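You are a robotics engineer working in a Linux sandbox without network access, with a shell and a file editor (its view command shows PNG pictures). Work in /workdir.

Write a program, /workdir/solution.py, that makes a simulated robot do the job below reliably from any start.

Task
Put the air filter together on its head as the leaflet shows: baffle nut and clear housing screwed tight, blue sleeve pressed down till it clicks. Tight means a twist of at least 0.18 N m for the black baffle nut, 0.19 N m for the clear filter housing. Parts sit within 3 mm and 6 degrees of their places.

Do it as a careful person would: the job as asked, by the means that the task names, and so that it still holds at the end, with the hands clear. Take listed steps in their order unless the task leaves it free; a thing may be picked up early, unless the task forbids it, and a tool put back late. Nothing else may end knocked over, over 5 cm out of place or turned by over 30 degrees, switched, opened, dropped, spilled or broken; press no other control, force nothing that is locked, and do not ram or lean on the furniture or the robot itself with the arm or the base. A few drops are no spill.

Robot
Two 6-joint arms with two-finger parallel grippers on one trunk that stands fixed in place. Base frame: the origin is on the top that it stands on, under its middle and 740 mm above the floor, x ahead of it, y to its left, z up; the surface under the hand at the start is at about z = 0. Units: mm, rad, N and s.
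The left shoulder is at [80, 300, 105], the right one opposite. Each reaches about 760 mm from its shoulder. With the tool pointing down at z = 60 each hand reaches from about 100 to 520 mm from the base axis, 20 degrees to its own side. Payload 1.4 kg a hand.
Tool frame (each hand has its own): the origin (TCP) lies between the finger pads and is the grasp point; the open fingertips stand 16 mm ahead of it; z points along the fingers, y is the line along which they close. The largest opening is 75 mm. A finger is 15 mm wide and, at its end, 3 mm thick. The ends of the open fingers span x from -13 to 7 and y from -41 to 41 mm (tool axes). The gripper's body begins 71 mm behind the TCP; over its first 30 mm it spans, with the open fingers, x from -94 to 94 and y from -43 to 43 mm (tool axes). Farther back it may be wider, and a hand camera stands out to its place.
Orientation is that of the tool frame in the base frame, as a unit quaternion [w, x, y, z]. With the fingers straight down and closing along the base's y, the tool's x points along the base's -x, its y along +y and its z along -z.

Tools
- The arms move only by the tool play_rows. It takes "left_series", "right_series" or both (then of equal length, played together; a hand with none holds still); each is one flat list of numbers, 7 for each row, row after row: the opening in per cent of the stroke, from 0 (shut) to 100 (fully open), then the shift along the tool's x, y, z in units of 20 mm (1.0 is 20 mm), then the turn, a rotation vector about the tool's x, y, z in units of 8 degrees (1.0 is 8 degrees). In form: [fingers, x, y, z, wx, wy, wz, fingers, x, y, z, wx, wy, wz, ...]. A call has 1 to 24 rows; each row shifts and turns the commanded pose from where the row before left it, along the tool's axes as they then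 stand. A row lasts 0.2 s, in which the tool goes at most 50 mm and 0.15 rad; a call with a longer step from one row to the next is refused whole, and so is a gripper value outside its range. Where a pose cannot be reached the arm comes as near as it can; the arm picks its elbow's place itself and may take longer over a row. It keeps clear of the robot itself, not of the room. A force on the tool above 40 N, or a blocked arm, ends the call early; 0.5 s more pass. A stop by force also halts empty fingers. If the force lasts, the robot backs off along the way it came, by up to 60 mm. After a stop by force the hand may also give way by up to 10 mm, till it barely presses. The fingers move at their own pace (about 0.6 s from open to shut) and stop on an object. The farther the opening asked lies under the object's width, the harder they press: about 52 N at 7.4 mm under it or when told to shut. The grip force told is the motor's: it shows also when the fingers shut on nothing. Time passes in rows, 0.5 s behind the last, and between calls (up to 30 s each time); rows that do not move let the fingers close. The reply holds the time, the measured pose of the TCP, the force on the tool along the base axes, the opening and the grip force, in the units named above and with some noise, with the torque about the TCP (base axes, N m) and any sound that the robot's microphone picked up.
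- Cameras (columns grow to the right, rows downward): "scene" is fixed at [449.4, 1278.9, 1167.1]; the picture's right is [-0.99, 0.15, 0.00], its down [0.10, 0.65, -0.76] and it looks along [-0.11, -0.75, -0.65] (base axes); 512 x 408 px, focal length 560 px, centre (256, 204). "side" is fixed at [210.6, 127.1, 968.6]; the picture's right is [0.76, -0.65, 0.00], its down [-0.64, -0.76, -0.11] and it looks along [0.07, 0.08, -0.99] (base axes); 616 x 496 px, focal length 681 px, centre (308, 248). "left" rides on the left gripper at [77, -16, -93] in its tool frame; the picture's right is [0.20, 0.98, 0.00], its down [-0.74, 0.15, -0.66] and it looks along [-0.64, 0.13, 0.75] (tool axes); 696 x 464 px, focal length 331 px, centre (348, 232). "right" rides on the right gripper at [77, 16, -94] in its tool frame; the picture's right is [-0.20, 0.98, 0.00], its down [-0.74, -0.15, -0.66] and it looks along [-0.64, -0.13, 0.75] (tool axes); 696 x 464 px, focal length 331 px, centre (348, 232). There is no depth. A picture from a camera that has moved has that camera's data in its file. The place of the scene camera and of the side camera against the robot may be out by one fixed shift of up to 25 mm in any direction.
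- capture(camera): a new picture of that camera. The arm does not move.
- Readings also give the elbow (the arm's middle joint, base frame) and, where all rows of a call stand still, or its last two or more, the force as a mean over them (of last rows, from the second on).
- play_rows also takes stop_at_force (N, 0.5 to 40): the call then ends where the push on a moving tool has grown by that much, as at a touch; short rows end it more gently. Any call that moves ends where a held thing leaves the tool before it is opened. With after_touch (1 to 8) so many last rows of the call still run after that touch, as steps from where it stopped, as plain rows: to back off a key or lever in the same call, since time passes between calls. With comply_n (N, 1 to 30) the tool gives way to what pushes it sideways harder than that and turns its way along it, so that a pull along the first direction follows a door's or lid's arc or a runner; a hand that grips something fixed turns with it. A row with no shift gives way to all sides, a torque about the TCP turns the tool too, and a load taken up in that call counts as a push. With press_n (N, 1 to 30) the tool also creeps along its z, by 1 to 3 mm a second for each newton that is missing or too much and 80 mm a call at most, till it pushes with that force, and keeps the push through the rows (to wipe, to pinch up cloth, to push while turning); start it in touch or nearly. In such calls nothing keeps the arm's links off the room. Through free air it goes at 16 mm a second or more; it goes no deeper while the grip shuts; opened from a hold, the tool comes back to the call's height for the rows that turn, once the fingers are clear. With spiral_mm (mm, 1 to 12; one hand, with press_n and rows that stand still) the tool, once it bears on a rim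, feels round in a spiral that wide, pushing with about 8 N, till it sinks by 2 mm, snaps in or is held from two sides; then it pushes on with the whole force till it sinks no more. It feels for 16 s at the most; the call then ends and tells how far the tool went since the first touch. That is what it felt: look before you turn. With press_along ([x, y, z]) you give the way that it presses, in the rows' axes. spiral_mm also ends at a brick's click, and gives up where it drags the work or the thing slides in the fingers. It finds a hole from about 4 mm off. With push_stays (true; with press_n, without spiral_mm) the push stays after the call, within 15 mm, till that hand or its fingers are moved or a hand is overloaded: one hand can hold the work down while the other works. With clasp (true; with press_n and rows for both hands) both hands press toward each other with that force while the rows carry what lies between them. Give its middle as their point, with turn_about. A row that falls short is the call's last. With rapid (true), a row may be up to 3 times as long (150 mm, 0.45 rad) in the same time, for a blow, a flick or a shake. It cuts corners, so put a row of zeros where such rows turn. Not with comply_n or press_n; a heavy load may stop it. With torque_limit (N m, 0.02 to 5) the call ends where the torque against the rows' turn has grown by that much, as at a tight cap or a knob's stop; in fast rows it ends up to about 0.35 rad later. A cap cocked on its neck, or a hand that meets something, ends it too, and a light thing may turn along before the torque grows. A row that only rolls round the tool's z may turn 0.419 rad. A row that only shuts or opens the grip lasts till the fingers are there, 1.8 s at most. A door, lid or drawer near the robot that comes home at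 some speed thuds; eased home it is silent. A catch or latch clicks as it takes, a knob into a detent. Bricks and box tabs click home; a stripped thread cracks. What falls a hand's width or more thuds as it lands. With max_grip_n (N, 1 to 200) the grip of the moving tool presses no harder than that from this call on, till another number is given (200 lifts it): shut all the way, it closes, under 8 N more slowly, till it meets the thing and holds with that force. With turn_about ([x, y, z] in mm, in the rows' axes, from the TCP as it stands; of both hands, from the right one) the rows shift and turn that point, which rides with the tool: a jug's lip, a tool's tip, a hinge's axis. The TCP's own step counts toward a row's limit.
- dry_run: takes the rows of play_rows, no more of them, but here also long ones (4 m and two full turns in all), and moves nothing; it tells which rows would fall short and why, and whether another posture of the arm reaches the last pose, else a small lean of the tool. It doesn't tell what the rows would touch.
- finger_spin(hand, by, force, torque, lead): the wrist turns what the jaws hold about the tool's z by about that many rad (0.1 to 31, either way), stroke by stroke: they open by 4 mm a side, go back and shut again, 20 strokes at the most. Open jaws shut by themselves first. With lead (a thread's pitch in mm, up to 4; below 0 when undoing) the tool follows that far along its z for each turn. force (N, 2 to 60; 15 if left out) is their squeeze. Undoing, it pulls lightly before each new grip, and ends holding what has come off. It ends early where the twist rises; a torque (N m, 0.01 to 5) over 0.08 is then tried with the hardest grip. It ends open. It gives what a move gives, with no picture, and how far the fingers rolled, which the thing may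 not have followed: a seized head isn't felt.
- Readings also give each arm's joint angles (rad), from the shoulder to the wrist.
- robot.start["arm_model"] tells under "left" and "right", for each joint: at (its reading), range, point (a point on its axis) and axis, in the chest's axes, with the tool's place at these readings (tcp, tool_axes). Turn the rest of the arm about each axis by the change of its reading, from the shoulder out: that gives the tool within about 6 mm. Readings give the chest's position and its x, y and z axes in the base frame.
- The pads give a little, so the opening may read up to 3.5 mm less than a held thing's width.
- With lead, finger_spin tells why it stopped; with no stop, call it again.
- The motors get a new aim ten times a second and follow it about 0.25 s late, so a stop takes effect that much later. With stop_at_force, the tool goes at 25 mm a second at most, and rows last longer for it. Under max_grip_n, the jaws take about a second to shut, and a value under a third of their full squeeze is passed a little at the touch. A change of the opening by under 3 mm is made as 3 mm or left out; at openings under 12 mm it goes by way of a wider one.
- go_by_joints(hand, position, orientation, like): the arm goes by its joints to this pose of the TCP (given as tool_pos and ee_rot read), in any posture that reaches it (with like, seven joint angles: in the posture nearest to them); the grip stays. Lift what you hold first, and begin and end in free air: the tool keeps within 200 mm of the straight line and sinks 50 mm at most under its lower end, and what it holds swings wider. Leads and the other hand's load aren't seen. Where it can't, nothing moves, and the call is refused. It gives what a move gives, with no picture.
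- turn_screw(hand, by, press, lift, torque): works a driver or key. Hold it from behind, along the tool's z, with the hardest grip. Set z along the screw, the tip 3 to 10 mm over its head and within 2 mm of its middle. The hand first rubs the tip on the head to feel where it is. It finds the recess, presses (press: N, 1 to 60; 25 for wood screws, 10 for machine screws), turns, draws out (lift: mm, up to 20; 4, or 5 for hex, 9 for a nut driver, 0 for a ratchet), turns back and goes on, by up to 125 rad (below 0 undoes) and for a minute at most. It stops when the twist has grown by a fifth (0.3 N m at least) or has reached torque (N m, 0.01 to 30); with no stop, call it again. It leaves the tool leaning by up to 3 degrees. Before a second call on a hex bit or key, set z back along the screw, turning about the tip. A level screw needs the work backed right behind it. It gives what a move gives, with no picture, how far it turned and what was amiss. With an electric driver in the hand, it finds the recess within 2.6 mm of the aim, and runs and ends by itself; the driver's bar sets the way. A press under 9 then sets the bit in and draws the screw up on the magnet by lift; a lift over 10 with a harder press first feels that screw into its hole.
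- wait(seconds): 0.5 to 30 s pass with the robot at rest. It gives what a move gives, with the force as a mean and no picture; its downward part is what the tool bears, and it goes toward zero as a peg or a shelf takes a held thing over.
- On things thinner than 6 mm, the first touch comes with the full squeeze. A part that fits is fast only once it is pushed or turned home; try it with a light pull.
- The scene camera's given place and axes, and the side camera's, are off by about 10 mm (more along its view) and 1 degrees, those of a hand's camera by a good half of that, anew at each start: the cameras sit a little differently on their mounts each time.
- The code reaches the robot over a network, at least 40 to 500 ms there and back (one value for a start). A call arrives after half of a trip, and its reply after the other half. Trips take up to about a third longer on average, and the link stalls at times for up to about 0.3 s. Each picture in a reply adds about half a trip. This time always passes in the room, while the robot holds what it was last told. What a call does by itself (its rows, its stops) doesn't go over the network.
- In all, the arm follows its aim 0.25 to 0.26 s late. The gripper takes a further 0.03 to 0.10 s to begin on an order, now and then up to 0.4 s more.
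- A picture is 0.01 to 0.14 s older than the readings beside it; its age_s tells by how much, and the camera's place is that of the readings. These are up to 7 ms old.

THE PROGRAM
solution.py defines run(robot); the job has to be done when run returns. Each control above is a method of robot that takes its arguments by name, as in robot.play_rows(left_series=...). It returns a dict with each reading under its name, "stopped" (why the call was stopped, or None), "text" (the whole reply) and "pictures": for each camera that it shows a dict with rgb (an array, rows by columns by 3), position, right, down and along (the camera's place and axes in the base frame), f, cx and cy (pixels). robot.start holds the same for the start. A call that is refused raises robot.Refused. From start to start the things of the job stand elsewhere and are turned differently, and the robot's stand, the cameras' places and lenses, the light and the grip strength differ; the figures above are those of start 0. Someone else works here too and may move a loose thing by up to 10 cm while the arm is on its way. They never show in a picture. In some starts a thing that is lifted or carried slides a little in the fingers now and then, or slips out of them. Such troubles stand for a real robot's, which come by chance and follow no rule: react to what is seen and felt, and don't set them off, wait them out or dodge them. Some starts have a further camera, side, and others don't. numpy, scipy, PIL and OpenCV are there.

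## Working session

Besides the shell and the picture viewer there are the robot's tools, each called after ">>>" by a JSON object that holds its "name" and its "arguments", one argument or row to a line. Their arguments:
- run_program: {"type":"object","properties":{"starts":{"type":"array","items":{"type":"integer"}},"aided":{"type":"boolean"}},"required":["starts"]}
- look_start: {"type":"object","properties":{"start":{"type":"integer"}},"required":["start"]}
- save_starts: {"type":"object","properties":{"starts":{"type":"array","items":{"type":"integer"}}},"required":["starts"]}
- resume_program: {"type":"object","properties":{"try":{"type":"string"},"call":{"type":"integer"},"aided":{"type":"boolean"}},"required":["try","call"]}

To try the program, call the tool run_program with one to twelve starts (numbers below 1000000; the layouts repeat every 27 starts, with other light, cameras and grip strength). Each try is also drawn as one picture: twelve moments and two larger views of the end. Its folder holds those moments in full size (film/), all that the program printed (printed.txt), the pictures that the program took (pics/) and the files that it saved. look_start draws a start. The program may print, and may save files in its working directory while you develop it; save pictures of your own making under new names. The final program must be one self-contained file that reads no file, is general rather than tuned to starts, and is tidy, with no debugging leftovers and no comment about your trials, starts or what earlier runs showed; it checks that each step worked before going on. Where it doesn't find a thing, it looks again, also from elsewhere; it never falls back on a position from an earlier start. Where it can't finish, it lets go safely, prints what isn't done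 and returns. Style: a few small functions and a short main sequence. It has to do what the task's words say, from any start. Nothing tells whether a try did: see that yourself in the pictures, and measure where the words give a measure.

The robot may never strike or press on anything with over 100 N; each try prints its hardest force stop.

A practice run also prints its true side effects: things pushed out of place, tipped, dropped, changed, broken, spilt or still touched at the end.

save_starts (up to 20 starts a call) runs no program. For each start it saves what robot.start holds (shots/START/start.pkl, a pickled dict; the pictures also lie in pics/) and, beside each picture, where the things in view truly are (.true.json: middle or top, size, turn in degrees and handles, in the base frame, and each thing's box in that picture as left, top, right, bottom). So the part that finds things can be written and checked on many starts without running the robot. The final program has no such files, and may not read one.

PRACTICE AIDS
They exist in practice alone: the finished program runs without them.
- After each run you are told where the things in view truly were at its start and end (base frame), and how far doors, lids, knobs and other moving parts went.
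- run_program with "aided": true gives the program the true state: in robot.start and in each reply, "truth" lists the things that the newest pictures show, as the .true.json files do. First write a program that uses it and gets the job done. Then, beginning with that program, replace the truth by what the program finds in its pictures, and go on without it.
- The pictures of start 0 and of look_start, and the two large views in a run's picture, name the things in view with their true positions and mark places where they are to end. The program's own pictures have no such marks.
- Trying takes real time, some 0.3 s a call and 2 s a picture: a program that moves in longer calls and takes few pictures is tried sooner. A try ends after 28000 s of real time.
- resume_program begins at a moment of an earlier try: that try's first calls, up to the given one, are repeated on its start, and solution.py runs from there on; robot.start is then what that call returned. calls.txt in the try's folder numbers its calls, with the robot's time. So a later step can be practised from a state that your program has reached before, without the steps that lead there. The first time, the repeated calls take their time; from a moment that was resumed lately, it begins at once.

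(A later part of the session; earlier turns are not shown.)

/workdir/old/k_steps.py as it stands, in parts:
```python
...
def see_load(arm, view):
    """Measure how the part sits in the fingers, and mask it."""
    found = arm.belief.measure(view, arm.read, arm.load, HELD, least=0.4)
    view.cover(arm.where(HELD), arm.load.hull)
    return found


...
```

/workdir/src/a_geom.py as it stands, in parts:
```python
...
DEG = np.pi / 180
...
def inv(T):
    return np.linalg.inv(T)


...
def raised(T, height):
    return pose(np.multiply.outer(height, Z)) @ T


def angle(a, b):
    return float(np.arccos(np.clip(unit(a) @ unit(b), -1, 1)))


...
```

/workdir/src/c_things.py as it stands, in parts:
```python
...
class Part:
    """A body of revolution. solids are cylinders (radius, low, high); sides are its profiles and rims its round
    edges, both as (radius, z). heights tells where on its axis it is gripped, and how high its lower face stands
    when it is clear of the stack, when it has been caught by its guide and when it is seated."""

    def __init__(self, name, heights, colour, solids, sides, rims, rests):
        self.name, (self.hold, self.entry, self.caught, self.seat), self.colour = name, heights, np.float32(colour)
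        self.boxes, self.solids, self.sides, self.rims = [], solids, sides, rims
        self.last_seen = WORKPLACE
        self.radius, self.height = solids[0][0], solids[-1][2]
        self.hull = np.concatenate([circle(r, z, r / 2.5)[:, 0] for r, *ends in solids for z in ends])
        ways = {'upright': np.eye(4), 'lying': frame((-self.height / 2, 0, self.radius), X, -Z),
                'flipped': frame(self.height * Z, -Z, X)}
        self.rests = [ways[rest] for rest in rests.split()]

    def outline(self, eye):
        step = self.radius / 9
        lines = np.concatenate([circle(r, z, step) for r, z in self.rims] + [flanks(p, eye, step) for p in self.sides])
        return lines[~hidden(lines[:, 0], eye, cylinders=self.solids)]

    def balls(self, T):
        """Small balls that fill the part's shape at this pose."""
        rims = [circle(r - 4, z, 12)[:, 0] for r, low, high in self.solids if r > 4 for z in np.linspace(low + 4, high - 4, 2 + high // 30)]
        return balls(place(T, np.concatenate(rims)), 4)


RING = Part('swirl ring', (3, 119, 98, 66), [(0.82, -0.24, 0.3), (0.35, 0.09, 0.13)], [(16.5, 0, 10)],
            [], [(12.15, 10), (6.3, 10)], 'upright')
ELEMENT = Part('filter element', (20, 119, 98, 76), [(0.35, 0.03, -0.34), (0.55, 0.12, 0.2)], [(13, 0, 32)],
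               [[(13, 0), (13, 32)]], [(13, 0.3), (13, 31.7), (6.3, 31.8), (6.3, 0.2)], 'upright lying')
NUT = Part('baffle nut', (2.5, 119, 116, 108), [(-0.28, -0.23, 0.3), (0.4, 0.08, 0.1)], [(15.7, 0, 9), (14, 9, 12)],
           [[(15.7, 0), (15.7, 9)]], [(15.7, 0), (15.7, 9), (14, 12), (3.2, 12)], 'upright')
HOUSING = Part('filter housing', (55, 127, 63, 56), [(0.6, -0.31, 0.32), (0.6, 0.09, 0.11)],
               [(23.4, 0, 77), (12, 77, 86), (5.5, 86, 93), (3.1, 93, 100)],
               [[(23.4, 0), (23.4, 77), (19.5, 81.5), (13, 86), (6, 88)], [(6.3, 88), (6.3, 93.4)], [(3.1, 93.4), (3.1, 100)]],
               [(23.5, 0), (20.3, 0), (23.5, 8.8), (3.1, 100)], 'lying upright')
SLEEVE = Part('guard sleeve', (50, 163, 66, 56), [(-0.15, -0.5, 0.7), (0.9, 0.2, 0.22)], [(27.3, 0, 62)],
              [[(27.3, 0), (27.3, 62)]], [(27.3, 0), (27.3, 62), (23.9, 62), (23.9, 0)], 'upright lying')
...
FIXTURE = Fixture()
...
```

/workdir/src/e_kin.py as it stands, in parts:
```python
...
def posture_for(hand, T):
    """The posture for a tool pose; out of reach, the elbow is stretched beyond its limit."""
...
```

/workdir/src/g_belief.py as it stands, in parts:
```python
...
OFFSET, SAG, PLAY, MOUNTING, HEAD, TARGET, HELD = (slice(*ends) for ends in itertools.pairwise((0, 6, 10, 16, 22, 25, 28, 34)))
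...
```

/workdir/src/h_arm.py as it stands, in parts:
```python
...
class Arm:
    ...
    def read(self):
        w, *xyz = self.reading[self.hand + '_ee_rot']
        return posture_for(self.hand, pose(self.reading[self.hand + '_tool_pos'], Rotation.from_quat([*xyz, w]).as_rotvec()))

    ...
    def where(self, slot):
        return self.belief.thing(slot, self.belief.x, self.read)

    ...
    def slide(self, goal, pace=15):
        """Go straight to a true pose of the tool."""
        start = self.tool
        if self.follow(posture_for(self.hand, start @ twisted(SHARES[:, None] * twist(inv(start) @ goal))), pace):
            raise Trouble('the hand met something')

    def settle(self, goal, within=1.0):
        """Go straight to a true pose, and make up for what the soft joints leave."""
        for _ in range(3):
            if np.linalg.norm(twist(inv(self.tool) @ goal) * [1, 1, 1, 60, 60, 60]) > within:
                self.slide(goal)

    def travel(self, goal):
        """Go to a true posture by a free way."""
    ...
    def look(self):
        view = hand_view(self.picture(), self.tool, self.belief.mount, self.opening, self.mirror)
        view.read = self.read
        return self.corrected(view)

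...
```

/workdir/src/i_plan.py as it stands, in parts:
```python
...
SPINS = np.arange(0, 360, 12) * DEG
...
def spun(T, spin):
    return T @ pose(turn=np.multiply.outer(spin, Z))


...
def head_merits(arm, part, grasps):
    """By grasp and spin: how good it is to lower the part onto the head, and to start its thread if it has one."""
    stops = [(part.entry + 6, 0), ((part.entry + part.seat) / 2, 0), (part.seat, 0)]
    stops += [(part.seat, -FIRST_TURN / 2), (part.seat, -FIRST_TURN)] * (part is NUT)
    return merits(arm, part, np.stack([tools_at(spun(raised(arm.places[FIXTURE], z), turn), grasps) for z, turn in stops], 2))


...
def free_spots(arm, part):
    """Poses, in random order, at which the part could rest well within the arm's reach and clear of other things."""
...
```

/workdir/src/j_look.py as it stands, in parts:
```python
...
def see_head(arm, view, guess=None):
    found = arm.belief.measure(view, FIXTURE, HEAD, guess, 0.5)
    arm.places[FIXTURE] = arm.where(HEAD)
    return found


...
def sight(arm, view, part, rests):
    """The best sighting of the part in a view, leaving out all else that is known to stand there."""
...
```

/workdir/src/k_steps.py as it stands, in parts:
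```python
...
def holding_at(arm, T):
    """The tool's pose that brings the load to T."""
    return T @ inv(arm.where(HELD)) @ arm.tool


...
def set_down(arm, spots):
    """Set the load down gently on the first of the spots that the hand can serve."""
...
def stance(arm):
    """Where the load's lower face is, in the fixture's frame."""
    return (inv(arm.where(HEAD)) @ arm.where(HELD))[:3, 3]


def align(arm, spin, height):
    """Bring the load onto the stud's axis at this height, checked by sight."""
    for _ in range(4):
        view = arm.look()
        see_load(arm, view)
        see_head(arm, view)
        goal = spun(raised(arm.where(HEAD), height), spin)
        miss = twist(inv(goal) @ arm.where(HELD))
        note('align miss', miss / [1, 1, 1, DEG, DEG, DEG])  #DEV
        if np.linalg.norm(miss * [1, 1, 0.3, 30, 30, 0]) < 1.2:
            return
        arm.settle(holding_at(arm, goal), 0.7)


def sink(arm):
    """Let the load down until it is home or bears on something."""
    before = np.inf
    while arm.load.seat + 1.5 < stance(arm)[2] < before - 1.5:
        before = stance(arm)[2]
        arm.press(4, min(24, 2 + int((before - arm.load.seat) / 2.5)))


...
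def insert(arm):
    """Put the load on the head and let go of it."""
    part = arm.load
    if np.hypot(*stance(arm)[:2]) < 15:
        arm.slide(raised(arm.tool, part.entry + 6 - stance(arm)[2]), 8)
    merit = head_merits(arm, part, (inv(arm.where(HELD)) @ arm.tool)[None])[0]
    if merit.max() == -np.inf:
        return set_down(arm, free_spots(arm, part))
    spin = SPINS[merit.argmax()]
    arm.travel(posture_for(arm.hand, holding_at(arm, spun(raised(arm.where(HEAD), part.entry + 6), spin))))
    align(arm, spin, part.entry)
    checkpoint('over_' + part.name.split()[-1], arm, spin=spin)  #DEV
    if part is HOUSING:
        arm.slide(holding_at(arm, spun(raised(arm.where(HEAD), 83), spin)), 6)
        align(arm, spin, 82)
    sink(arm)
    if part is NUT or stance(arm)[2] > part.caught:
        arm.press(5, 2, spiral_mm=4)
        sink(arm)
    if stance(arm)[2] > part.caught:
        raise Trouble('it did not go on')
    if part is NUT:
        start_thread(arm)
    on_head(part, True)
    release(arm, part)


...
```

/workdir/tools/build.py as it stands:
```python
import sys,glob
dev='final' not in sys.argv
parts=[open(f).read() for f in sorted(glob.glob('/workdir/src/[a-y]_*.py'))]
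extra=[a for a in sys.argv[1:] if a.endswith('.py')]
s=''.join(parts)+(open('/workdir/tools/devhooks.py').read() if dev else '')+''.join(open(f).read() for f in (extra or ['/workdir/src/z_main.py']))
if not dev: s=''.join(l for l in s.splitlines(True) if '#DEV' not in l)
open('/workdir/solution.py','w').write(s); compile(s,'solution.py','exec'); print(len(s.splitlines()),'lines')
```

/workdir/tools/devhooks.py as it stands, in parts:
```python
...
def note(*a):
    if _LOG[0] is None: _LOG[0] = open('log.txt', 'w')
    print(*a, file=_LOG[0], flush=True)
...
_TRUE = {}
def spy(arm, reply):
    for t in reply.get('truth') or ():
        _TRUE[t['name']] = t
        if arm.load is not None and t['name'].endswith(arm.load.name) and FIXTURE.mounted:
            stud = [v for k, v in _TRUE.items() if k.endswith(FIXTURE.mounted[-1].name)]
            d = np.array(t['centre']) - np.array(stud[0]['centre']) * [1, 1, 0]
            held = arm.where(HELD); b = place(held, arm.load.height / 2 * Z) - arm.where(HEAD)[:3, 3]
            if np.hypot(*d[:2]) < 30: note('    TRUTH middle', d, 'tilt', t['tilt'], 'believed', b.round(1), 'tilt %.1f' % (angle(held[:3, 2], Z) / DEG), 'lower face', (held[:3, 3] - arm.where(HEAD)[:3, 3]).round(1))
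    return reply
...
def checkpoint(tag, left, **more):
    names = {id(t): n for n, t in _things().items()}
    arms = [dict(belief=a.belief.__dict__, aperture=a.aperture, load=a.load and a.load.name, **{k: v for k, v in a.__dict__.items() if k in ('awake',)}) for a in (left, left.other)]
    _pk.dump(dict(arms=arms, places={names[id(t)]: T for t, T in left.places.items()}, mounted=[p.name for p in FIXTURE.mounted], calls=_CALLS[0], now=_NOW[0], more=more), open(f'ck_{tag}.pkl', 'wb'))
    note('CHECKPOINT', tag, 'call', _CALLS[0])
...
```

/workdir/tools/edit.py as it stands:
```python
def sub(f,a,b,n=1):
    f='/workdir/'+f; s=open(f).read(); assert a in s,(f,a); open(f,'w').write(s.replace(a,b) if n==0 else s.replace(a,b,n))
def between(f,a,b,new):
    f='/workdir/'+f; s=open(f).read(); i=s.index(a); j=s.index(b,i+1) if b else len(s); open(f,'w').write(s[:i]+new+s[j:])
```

View /workdir/view/s.png

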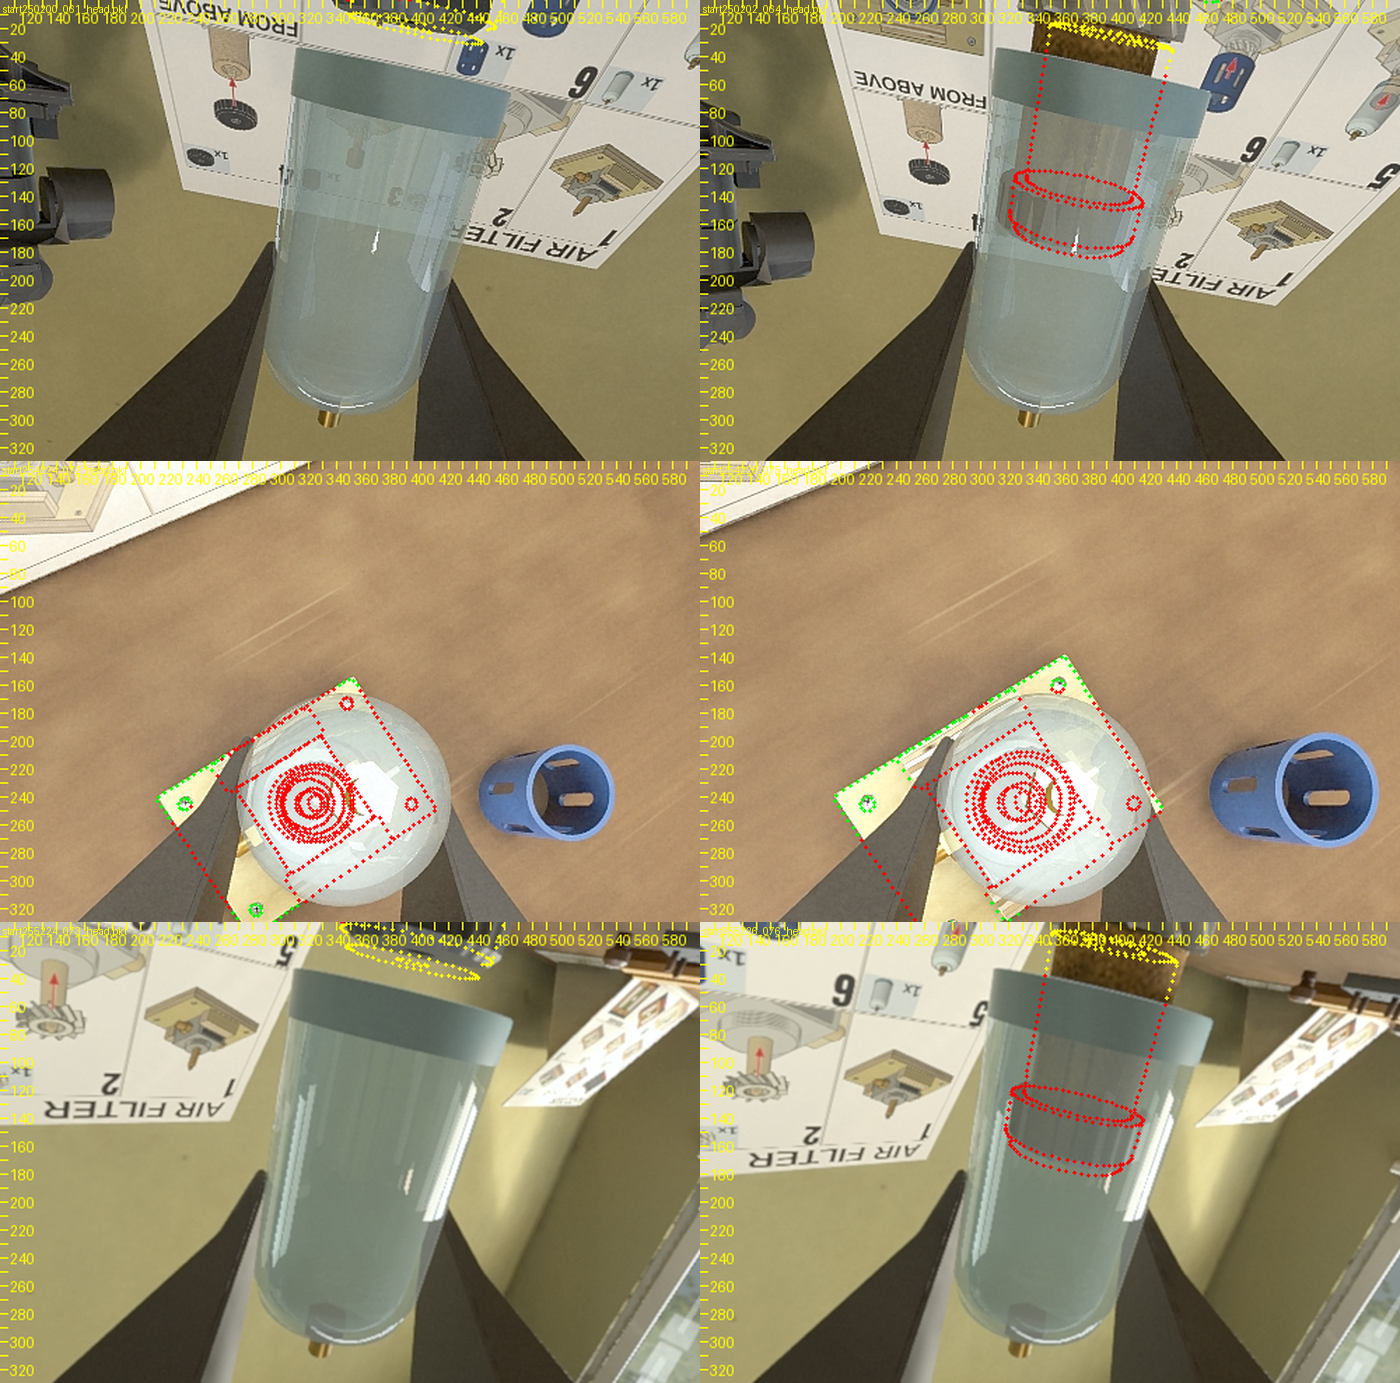

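```bash
cd /workdir; cat > /tmp/e.py <<'E'
exec(open('/workdir/tools/edit.py').read())
sub('src/c_things.py',"(3, 119, 98, 66)","(3, 124, 109, 98, 66)")
sub('src/c_things.py',"(20, 119, 98, 76)","(20, 124, 109, 98, 76)")
sub('src/c_things.py',"(2.5, 119, 116, 108)","(2.5, 125, 116.5, 116, 108)")
sub('src/c_things.py',"(55, 127, 63, 56)","(55, 131, 64, 82, 56)")
sub('src/c_things.py',"(50, 163, 66, 56)","(50, 166, 137, 66, 56)")
sub('src/c_things.py',"(self.hold, self.entry, self.caught, self.seat), self.colour = name, heights, np.float32(colour)","self.colour = name, np.float32(colour)\n        self.hold, self.entry, self.touch, self.caught, self.seat = heights")
sub('src/c_things.py',"when it is clear of the stack, when it has been caught by its guide and when it is seated.","when it is clear of the stack, about to touch its guide, caught by that guide, and seated.")
between('src/k_steps.py','def align(','def sink(','''def over_stud(arm, spin, height):
    """The tool's pose that holds the load on the stud's axis."""
    return holding_at(arm, spun(raised(arm.where(HEAD), height), spin))


def align(arm, spin):
    """Bring the load onto the stud's axis above the stack, checked by sight."""
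    for _ in range(4):
        view = arm.look()
        see_load(arm, view)
        see_head(arm, view)
        note('align miss', stance(arm))  #DEV
        if np.linalg.norm((stance(arm) - arm.load.entry * Z) * [1, 1, 0.3]) < 1.5 and angle(arm.where(HELD)[:3, 2], Z) < 2 * DEG:
            return
        arm.settle(over_stud(arm, spin, arm.load.entry))


def lower(arm, spin):
    """Lower the load to its guide in short steps, each making up for the drift of the last, unless it is held up."""
    lag = 0
    while stance(arm)[2] > arm.load.touch + 1 and lag < 6:
        goal = max(stance(arm)[2] - 5, (stance(arm)[2] + 3 * arm.load.touch) / 4 - 0.5)
        arm.slide(over_stud(arm, spin, goal), 6)
        lag = 0.7 * lag + stance(arm)[2] - goal


''')
between('src/k_steps.py','    if np.hypot(*stance(arm)[:2]) < 15','    if part is NUT or','''    if np.hypot(*stance(arm)[:2]) < 30:
        arm.slide(raised(arm.tool, part.entry + 3 - stance(arm)[2]), 8)
    merit = head_merits(arm, part, (inv(arm.where(HELD)) @ arm.tool)[None])[0]
    if merit.max() == -np.inf:
        return set_down(arm, free_spots(arm, part))
    spin = SPINS[merit.argmax()]
    arm.travel(posture_for(arm.hand, over_stud(arm, spin, part.entry + 3)))
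    align(arm, spin)
    checkpoint('over_' + part.name.split()[-1], arm, spin=spin)  #DEV
    lower(arm, spin)
    if part is not HOUSING:
        sink(arm)
''')
sub('src/i_plan.py',"(part.entry + 6, 0)","(part.entry + 3, 0)")
sub('tools/devhooks.py',"        _TRUE[t['name']] = t\n","        if arm.load is None and FIXTURE.mounted and t['name'].endswith(FIXTURE.mounted[-1].name) and t['name'] in _TRUE and (_TRUE[t['name']]['centre'], _TRUE[t['name']]['tilt']) != (t['centre'], t['tilt']): note('    NOW', t['name'], t['centre'], 'tilt', t['tilt'])\n        _TRUE[t['name']] = t\n")
E
python3 /tmp/e.py; python3 tools/build.py
```

```text
1481 lines
```

>>> {"name": "run_program", "arguments": {
  "starts": [228,245,250,255,259,260,261,262,263,264,265,266],
  "aided": true
}}

```text
start 228: the program ran to its end; ended at 617 s after 367 calls; force stops 0; side effects: none; picture: runs/023_start228/film.png
truly, at the start (base frame, mm): white swirl ring middle [427.0, 79.0, 5.0], turned 45.0 degrees; bronze filter element middle [187.0, -44.0, 16.0], turned 16.0 degrees; black baffle nut middle [457.0, 290.0, 6.0], turned -15.0 degrees; clear filter housing middle [318.0, 55.0, 23.0], turned 79.0 degrees; blue guard sleeve middle [271.0, 349.0, 31.0], turned 51.0 degrees; filter leaflet middle [532.0, -71.0, 133.0], turned -133.0 degrees
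truly, at the end (base frame, mm): white swirl ring middle [359.0, 158.0, 71.0], turned 43.0 degrees; bronze filter element middle [359.0, 158.0, 92.0], turned 55.0 degrees; black baffle nut middle [359.0, 158.0, 114.0], turned 159.0 degrees; clear filter housing middle [359.0, 158.0, 106.0], turned 103.0 degrees; blue guard sleeve middle [359.0, 158.0, 87.0], turned -12.0 degrees; filter leaflet middle [532.0, -71.0, 133.0], turned -133.0 degrees
filter housing: it slipped out of the fingers

start 245: the program ran to its end; ended at 688 s after 347 calls; force stops 0; side effects: none; picture: runs/023_start245/film.png
truly, at the start (base frame, mm): white swirl ring middle [237.0, 203.0, 5.0], turned -84.0 degrees; bronze filter element middle [173.0, 161.0, 16.0], turned 62.0 degrees; black baffle nut middle [381.0, 247.0, 6.0], turned 5.0 degrees; clear filter housing middle [238.0, -44.0, 23.0], turned 152.0 degrees; blue guard sleeve middle [616.0, 246.0, 31.0], turned -116.0 degrees; filter leaflet middle [476.0, -99.0, 133.0], turned -143.0 degrees; green pane middle [737.0, 571.0, 21.0], turned -135.0 degrees
truly, at the end (base frame, mm): white swirl ring middle [323.0, 122.0, 71.0], turned -151.0 degrees; bronze filter element middle [323.0, 123.0, 92.0], turned 59.0 degrees; black baffle nut middle [323.0, 122.0, 114.0], turned 177.0 degrees; clear filter housing middle [323.0, 122.0, 106.0], turned 56.0 degrees; blue guard sleeve middle [323.0, 122.0, 87.0], turned -154.0 degrees; filter leaflet middle [476.0, -99.0, 133.0], turned -143.0 degrees
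swirl ring: it has been moved
swirl ring: it is no longer in its place

start 250: the program ran to its end; ended at 567 s after 327 calls; force stops 0; side effects: none; picture: runs/023_start250/film.png
truly, at the start (base frame, mm): white swirl ring middle [456.0, 318.0, 5.0], turned 28.0 degrees; bronze filter element middle [427.0, 23.0, 16.0], turned -108.0 degrees; black baffle nut middle [481.0, 235.0, 6.0], turned -106.0 degrees; clear filter housing middle [239.0, 225.0, 23.0], turned 26.0 degrees; blue guard sleeve middle [302.0, 4.0, 31.0], turned 65.0 degrees; filter leaflet middle [589.0, -13.0, 133.0], turned -135.0 degrees
truly, at the end (base frame, mm): white swirl ring middle [358.0, 157.0, 71.0], turned 2.0 degrees; bronze filter element middle [358.0, 158.0, 92.0], turned -92.0 degrees; black baffle nut middle [359.0, 158.0, 114.0], turned 80.0 degrees; clear filter housing middle [359.0, 158.0, 106.0], turned 85.0 degrees; blue guard sleeve middle [359.0, 158.0, 87.0], turned 87.0 degrees; filter leaflet middle [589.0, -13.0, 133.0], turned -135.0 degrees
filter element: it has been moved
filter element: it is no longer in its place

start 255: the program ran to its end; ended at 716 s after 343 calls; force stops 0; side effects: none; picture: runs/023_start255/film.png
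truly, at the start (base frame, mm): white swirl ring middle [427.0, 79.0, 5.0], turned 45.0 degrees; bronze filter element middle [187.0, -44.0, 16.0], turned 16.0 degrees; black baffle nut middle [457.0, 290.0, 6.0], turned -15.0 degrees; clear filter housing middle [318.0, 55.0, 23.0], turned 79.0 degrees; blue guard sleeve middle [271.0, 349.0, 31.0], turned 51.0 degrees; filter leaflet middle [532.0, -71.0, 133.0], turned -133.0 degrees
truly, at the end (base frame, mm): white swirl ring middle [359.0, 157.0, 71.0], turned 43.0 degrees; bronze filter element middle [358.0, 158.0, 92.0], turned 60.0 degrees; black baffle nut middle [359.0, 158.0, 114.0], turned 159.0 degrees; clear filter housing middle [359.0, 158.0, 106.0], turned 57.0 degrees; blue guard sleeve middle [359.0, 158.0, 87.0], turned -12.0 degrees; filter leaflet middle [532.0, -71.0, 133.0], turned -133.0 degrees

start 259: the program ran to its end; ended at 577 s after 303 calls; force stops 0; side effects: none; picture: runs/023_start259/film.png
truly, at the start (base frame, mm): white swirl ring middle [400.0, 37.0, 5.0], turned 123.0 degrees; bronze filter element middle [126.0, 179.0, 16.0], turned 159.0 degrees; black baffle nut middle [503.0, 159.0, 6.0], turned 116.0 degrees; clear filter housing middle [343.0, 245.0, 23.0], turned -44.0 degrees; blue guard sleeve middle [404.0, 350.0, 31.0], turned -83.0 degrees; filter leaflet middle [546.0, -83.0, 133.0], turned -142.0 degrees
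truly, at the end (base frame, mm): white swirl ring middle [359.0, 158.0, 71.0], turned 132.0 degrees; bronze filter element middle [358.0, 158.0, 92.0], turned 155.0 degrees; black baffle nut middle [359.0, 158.0, 114.0], turned -36.0 degrees; clear filter housing middle [359.0, 158.0, 106.0], turned 107.0 degrees; blue guard sleeve middle [359.0, 158.0, 87.0], turned -121.0 degrees; filter leaflet middle [546.0, -83.0, 133.0], turned -142.0 degrees

start 260: the program ran to its end; ended at 636 s after 308 calls; force stops 0; side effects: none; picture: runs/023_start260/film.png
truly, at the start (base frame, mm): white swirl ring middle [430.0, 167.0, 5.0], turned -28.0 degrees; bronze filter element middle [285.0, 284.0, 16.0], turned 40.0 degrees; black baffle nut middle [417.0, 347.0, 6.0], turned 75.0 degrees; clear filter housing middle [101.0, 122.0, 23.0], turned 156.0 degrees; blue guard sleeve middle [404.0, 77.0, 31.0], turned -18.0 degrees; filter leaflet middle [532.0, -29.0, 133.0], turned -140.0 degrees; green pane middle [701.0, 536.0, 21.0], turned -135.0 degrees
truly, at the end (base frame, mm): white swirl ring middle [288.0, 87.0, 71.0], turned -67.0 degrees; bronze filter element middle [288.0, 87.0, 92.0], turned 3.0 degrees; black baffle nut middle [288.0, 87.0, 114.0], turned -135.0 degrees; clear filter housing middle [288.0, 87.0, 106.0], turned 99.0 degrees; blue guard sleeve middle [288.0, 87.0, 87.0], turned -10.0 degrees; filter leaflet middle [532.0, -29.0, 133.0], turned -140.0 degrees

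start 261: the program ran to its end; ended at 559 s after 309 calls; force stops 0; side effects: none; picture: runs/023_start261/film.png
truly, at the start (base frame, mm): white swirl ring middle [351.0, 339.0, 5.0], turned 52.0 degrees; bronze filter element middle [156.0, 35.0, 16.0], turned -53.0 degrees; black baffle nut middle [529.0, 274.0, 6.0], turned 13.0 degrees; clear filter housing middle [234.0, 74.0, 23.0], turned -120.0 degrees; blue guard sleeve middle [197.0, 198.0, 31.0], turned -40.0 degrees; filter leaflet middle [548.0, -44.0, 133.0], turned -137.0 degrees
truly, at the end (base frame, mm): white swirl ring middle [359.0, 158.0, 71.0], turned 12.0 degrees; bronze filter element middle [359.0, 158.0, 92.0], turned -8.0 degrees; black baffle nut middle [359.0, 158.0, 114.0], turned -174.0 degrees; clear filter housing middle [359.0, 158.0, 106.0], turned 9.0 degrees; blue guard sleeve middle [359.0, 158.0, 87.0], turned -56.0 degrees; filter leaflet middle [548.0, -44.0, 133.0], turned -137.0 degrees

start 262: the program ran to its end; ended at 699 s after 340 calls; force stops 0; side effects: none; picture: runs/023_start262/film.png
truly, at the start (base frame, mm): white swirl ring middle [586.0, 350.0, 5.0], turned 128.0 degrees; bronze filter element middle [444.0, 259.0, 16.0], turned 9.0 degrees; black baffle nut middle [235.0, 167.0, 6.0], turned 160.0 degrees; clear filter housing middle [233.0, -99.0, 23.0], turned 45.0 degrees; blue guard sleeve middle [239.0, 48.0, 31.0], turned -25.0 degrees; filter leaflet middle [612.0, -28.0, 133.0], turned -131.0 degrees
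truly, at the end (base frame, mm): white swirl ring middle [359.0, 158.0, 71.0], turned 101.0 degrees; bronze filter element middle [359.0, 158.0, 92.0], turned -18.0 degrees; black baffle nut middle [359.0, 158.0, 114.0], turned 9.0 degrees; clear filter housing middle [359.0, 158.0, 106.0], turned 87.0 degrees; blue guard sleeve middle [359.0, 158.0, 87.0], turned -3.0 degrees; filter leaflet middle [612.0, -28.0, 133.0], turned -131.0 degrees

start 263: the program ran to its end; ended at 658 s after 329 calls; force stops 0; side effects: none; picture: runs/023_start263/film.png
truly, at the start (base frame, mm): white swirl ring middle [438.0, 271.0, 5.0], turned -169.0 degrees; bronze filter element middle [307.0, 224.0, 16.0], turned -49.0 degrees; black baffle nut middle [365.0, 343.0, 6.0], turned -22.0 degrees; clear filter housing middle [114.0, -23.0, 23.0], turned -26.0 degrees; blue guard sleeve middle [632.0, 185.0, 31.0], turned -31.0 degrees; filter leaflet middle [490.0, -79.0, 133.0], turned -136.0 degrees
truly, at the end (base frame, mm): white swirl ring middle [358.0, 158.0, 71.0], turned 163.0 degrees; bronze filter element middle [359.0, 158.0, 92.0], turned -27.0 degrees; black baffle nut middle [359.0, 158.0, 114.0], turned 136.0 degrees; clear filter housing middle [359.0, 158.0, 106.0], turned 61.0 degrees; blue guard sleeve middle [359.0, 158.0, 87.0], turned -45.0 degrees; filter leaflet middle [490.0, -79.0, 133.0], turned -136.0 degrees

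start 264: the program ran to its end; ended at 590 s after 318 calls; force stops 0; side effects: none; picture: runs/023_start264/film.png
truly, at the start (base frame, mm): white swirl ring middle [125.0, 174.0, 5.0], turned 77.0 degrees; bronze filter element middle [105.0, 39.0, 16.0], turned -42.0 degrees; black baffle nut middle [247.0, 224.0, 6.0], turned -6.0 degrees; clear filter housing middle [269.0, -191.0, 23.0], turned 165.0 degrees; blue guard sleeve middle [364.0, 129.0, 31.0], turned 165.0 degrees; filter leaflet middle [549.0, 39.0, 133.0], turned -82.0 degrees; green pane middle [217.0, 675.0, 21.0], turned -90.0 degrees
truly, at the end (base frame, mm): white swirl ring middle [242.0, 65.0, 71.0], turned 57.0 degrees; bronze filter element middle [242.0, 65.0, 92.0], turned -63.0 degrees; black baffle nut middle [242.0, 65.0, 114.0], turned 163.0 degrees; clear filter housing middle [242.0, 65.0, 106.0], turned 99.0 degrees; blue guard sleeve middle [242.0, 65.0, 87.0], turned 146.0 degrees; filter leaflet middle [549.0, 39.0, 133.0], turned -82.0 degrees

start 265: the program ran to its end; ended at 672 s after 330 calls; force stops 0; side effects: none; picture: runs/023_start265/film.png
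truly, at the start (base frame, mm): white swirl ring middle [460.0, 350.0, 5.0], turned -176.0 degrees; bronze filter element middle [86.0, 98.0, 16.0], turned -9.0 degrees; black baffle nut middle [525.0, 193.0, 6.0], turned 30.0 degrees; clear filter housing middle [284.0, -98.0, 23.0], turned 117.0 degrees; blue guard sleeve middle [409.0, 251.0, 31.0], turned -31.0 degrees; filter leaflet middle [540.0, -95.0, 133.0], turned -137.0 degrees; green pane middle [701.0, 536.0, 21.0], turned -135.0 degrees
truly, at the end (base frame, mm): white swirl ring middle [288.0, 87.0, 71.0], turned 134.0 degrees; bronze filter element middle [288.0, 87.0, 92.0], turned 24.0 degrees; black baffle nut middle [288.0, 87.0, 114.0], turned -159.0 degrees; clear filter housing middle [288.0, 87.0, 106.0], turned 65.0 degrees; blue guard sleeve middle [288.0, 87.0, 87.0], turned -57.0 degrees; filter leaflet middle [540.0, -95.0, 133.0], turned -137.0 degrees

start 266: the program ran to its end; ended at 624 s after 328 calls; force stops 0; side effects: none; picture: runs/023_start266/film.png
truly, at the start (base frame, mm): white swirl ring middle [314.0, 346.0, 5.0], turned -107.0 degrees; bronze filter element middle [240.0, 124.0, 16.0], turned -26.0 degrees; black baffle nut middle [337.0, 484.0, 6.0], turned -147.0 degrees; clear filter housing middle [436.0, 146.0, 23.0], turned 169.0 degrees; blue guard sleeve middle [184.0, 214.0, 31.0], turned 43.0 degrees; filter leaflet middle [517.0, -24.0, 133.0], turned -136.0 degrees
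truly, at the end (base frame, mm): white swirl ring middle [323.0, 193.0, 71.0], turned -143.0 degrees; bronze filter element middle [323.0, 193.0, 92.0], turned 57.0 degrees; black baffle nut middle [323.0, 193.0, 114.0], turned -9.0 degrees; clear filter housing middle [323.0, 193.0, 106.0], turned 130.0 degrees; blue guard sleeve middle [323.0, 193.0, 87.0], turned 16.0 degrees; filter leaflet middle [517.0, -24.0, 133.0], turned -136.0 degrees
```

```bash
cd /workdir; ls; ls src tools; wc -l src/*.py solution.py; cat tools/build.py
```

```text
old
pics
runs
shots
solution.py
src
start0
tools
view
src:
a_geom.py
b_vision.py
c_things.py
d_find.py
e_kin.py
f_route.py
g_belief.py
h_arm.py
i_plan.py
j_look.py
k_steps.py
z_main.py

tools:
build.py
common.py
devhooks.py
edit.py
ev
eval_find.py
lg
lib.py
sheet.py
zoom.py
    81 src/a_geom.py
   186 src/b_vision.py
   136 src/c_things.py
   110 src/d_find.py
    96 src/e_kin.py
    45 src/f_route.py
    78 src/g_belief.py
   140 src/h_arm.py
   103 src/i_plan.py
   152 src/j_look.py
   231 src/k_steps.py
    60 src/z_main.py
  1481 solution.py
  2899 total
import sys,glob
dev='final' not in sys.argv
parts=[open(f).read() for f in sorted(glob.glob('/workdir/src/[a-y]_*.py'))]
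extra=[a for a in sys.argv[1:] if a.endswith('.py')]
s=''.join(parts)+(open('/workdir/tools/devhooks.py').read() if dev else '')+''.join(open(f).read() for f in (extra or ['/workdir/src/z_main.py']))
if not dev: s=''.join(l for l in s.splitlines(True) if '#DEV' not in l)
open('/workdir/solution.py','w').write(s); compile(s,'solution.py','exec'); print(len(s.splitlines()),'lines')
```

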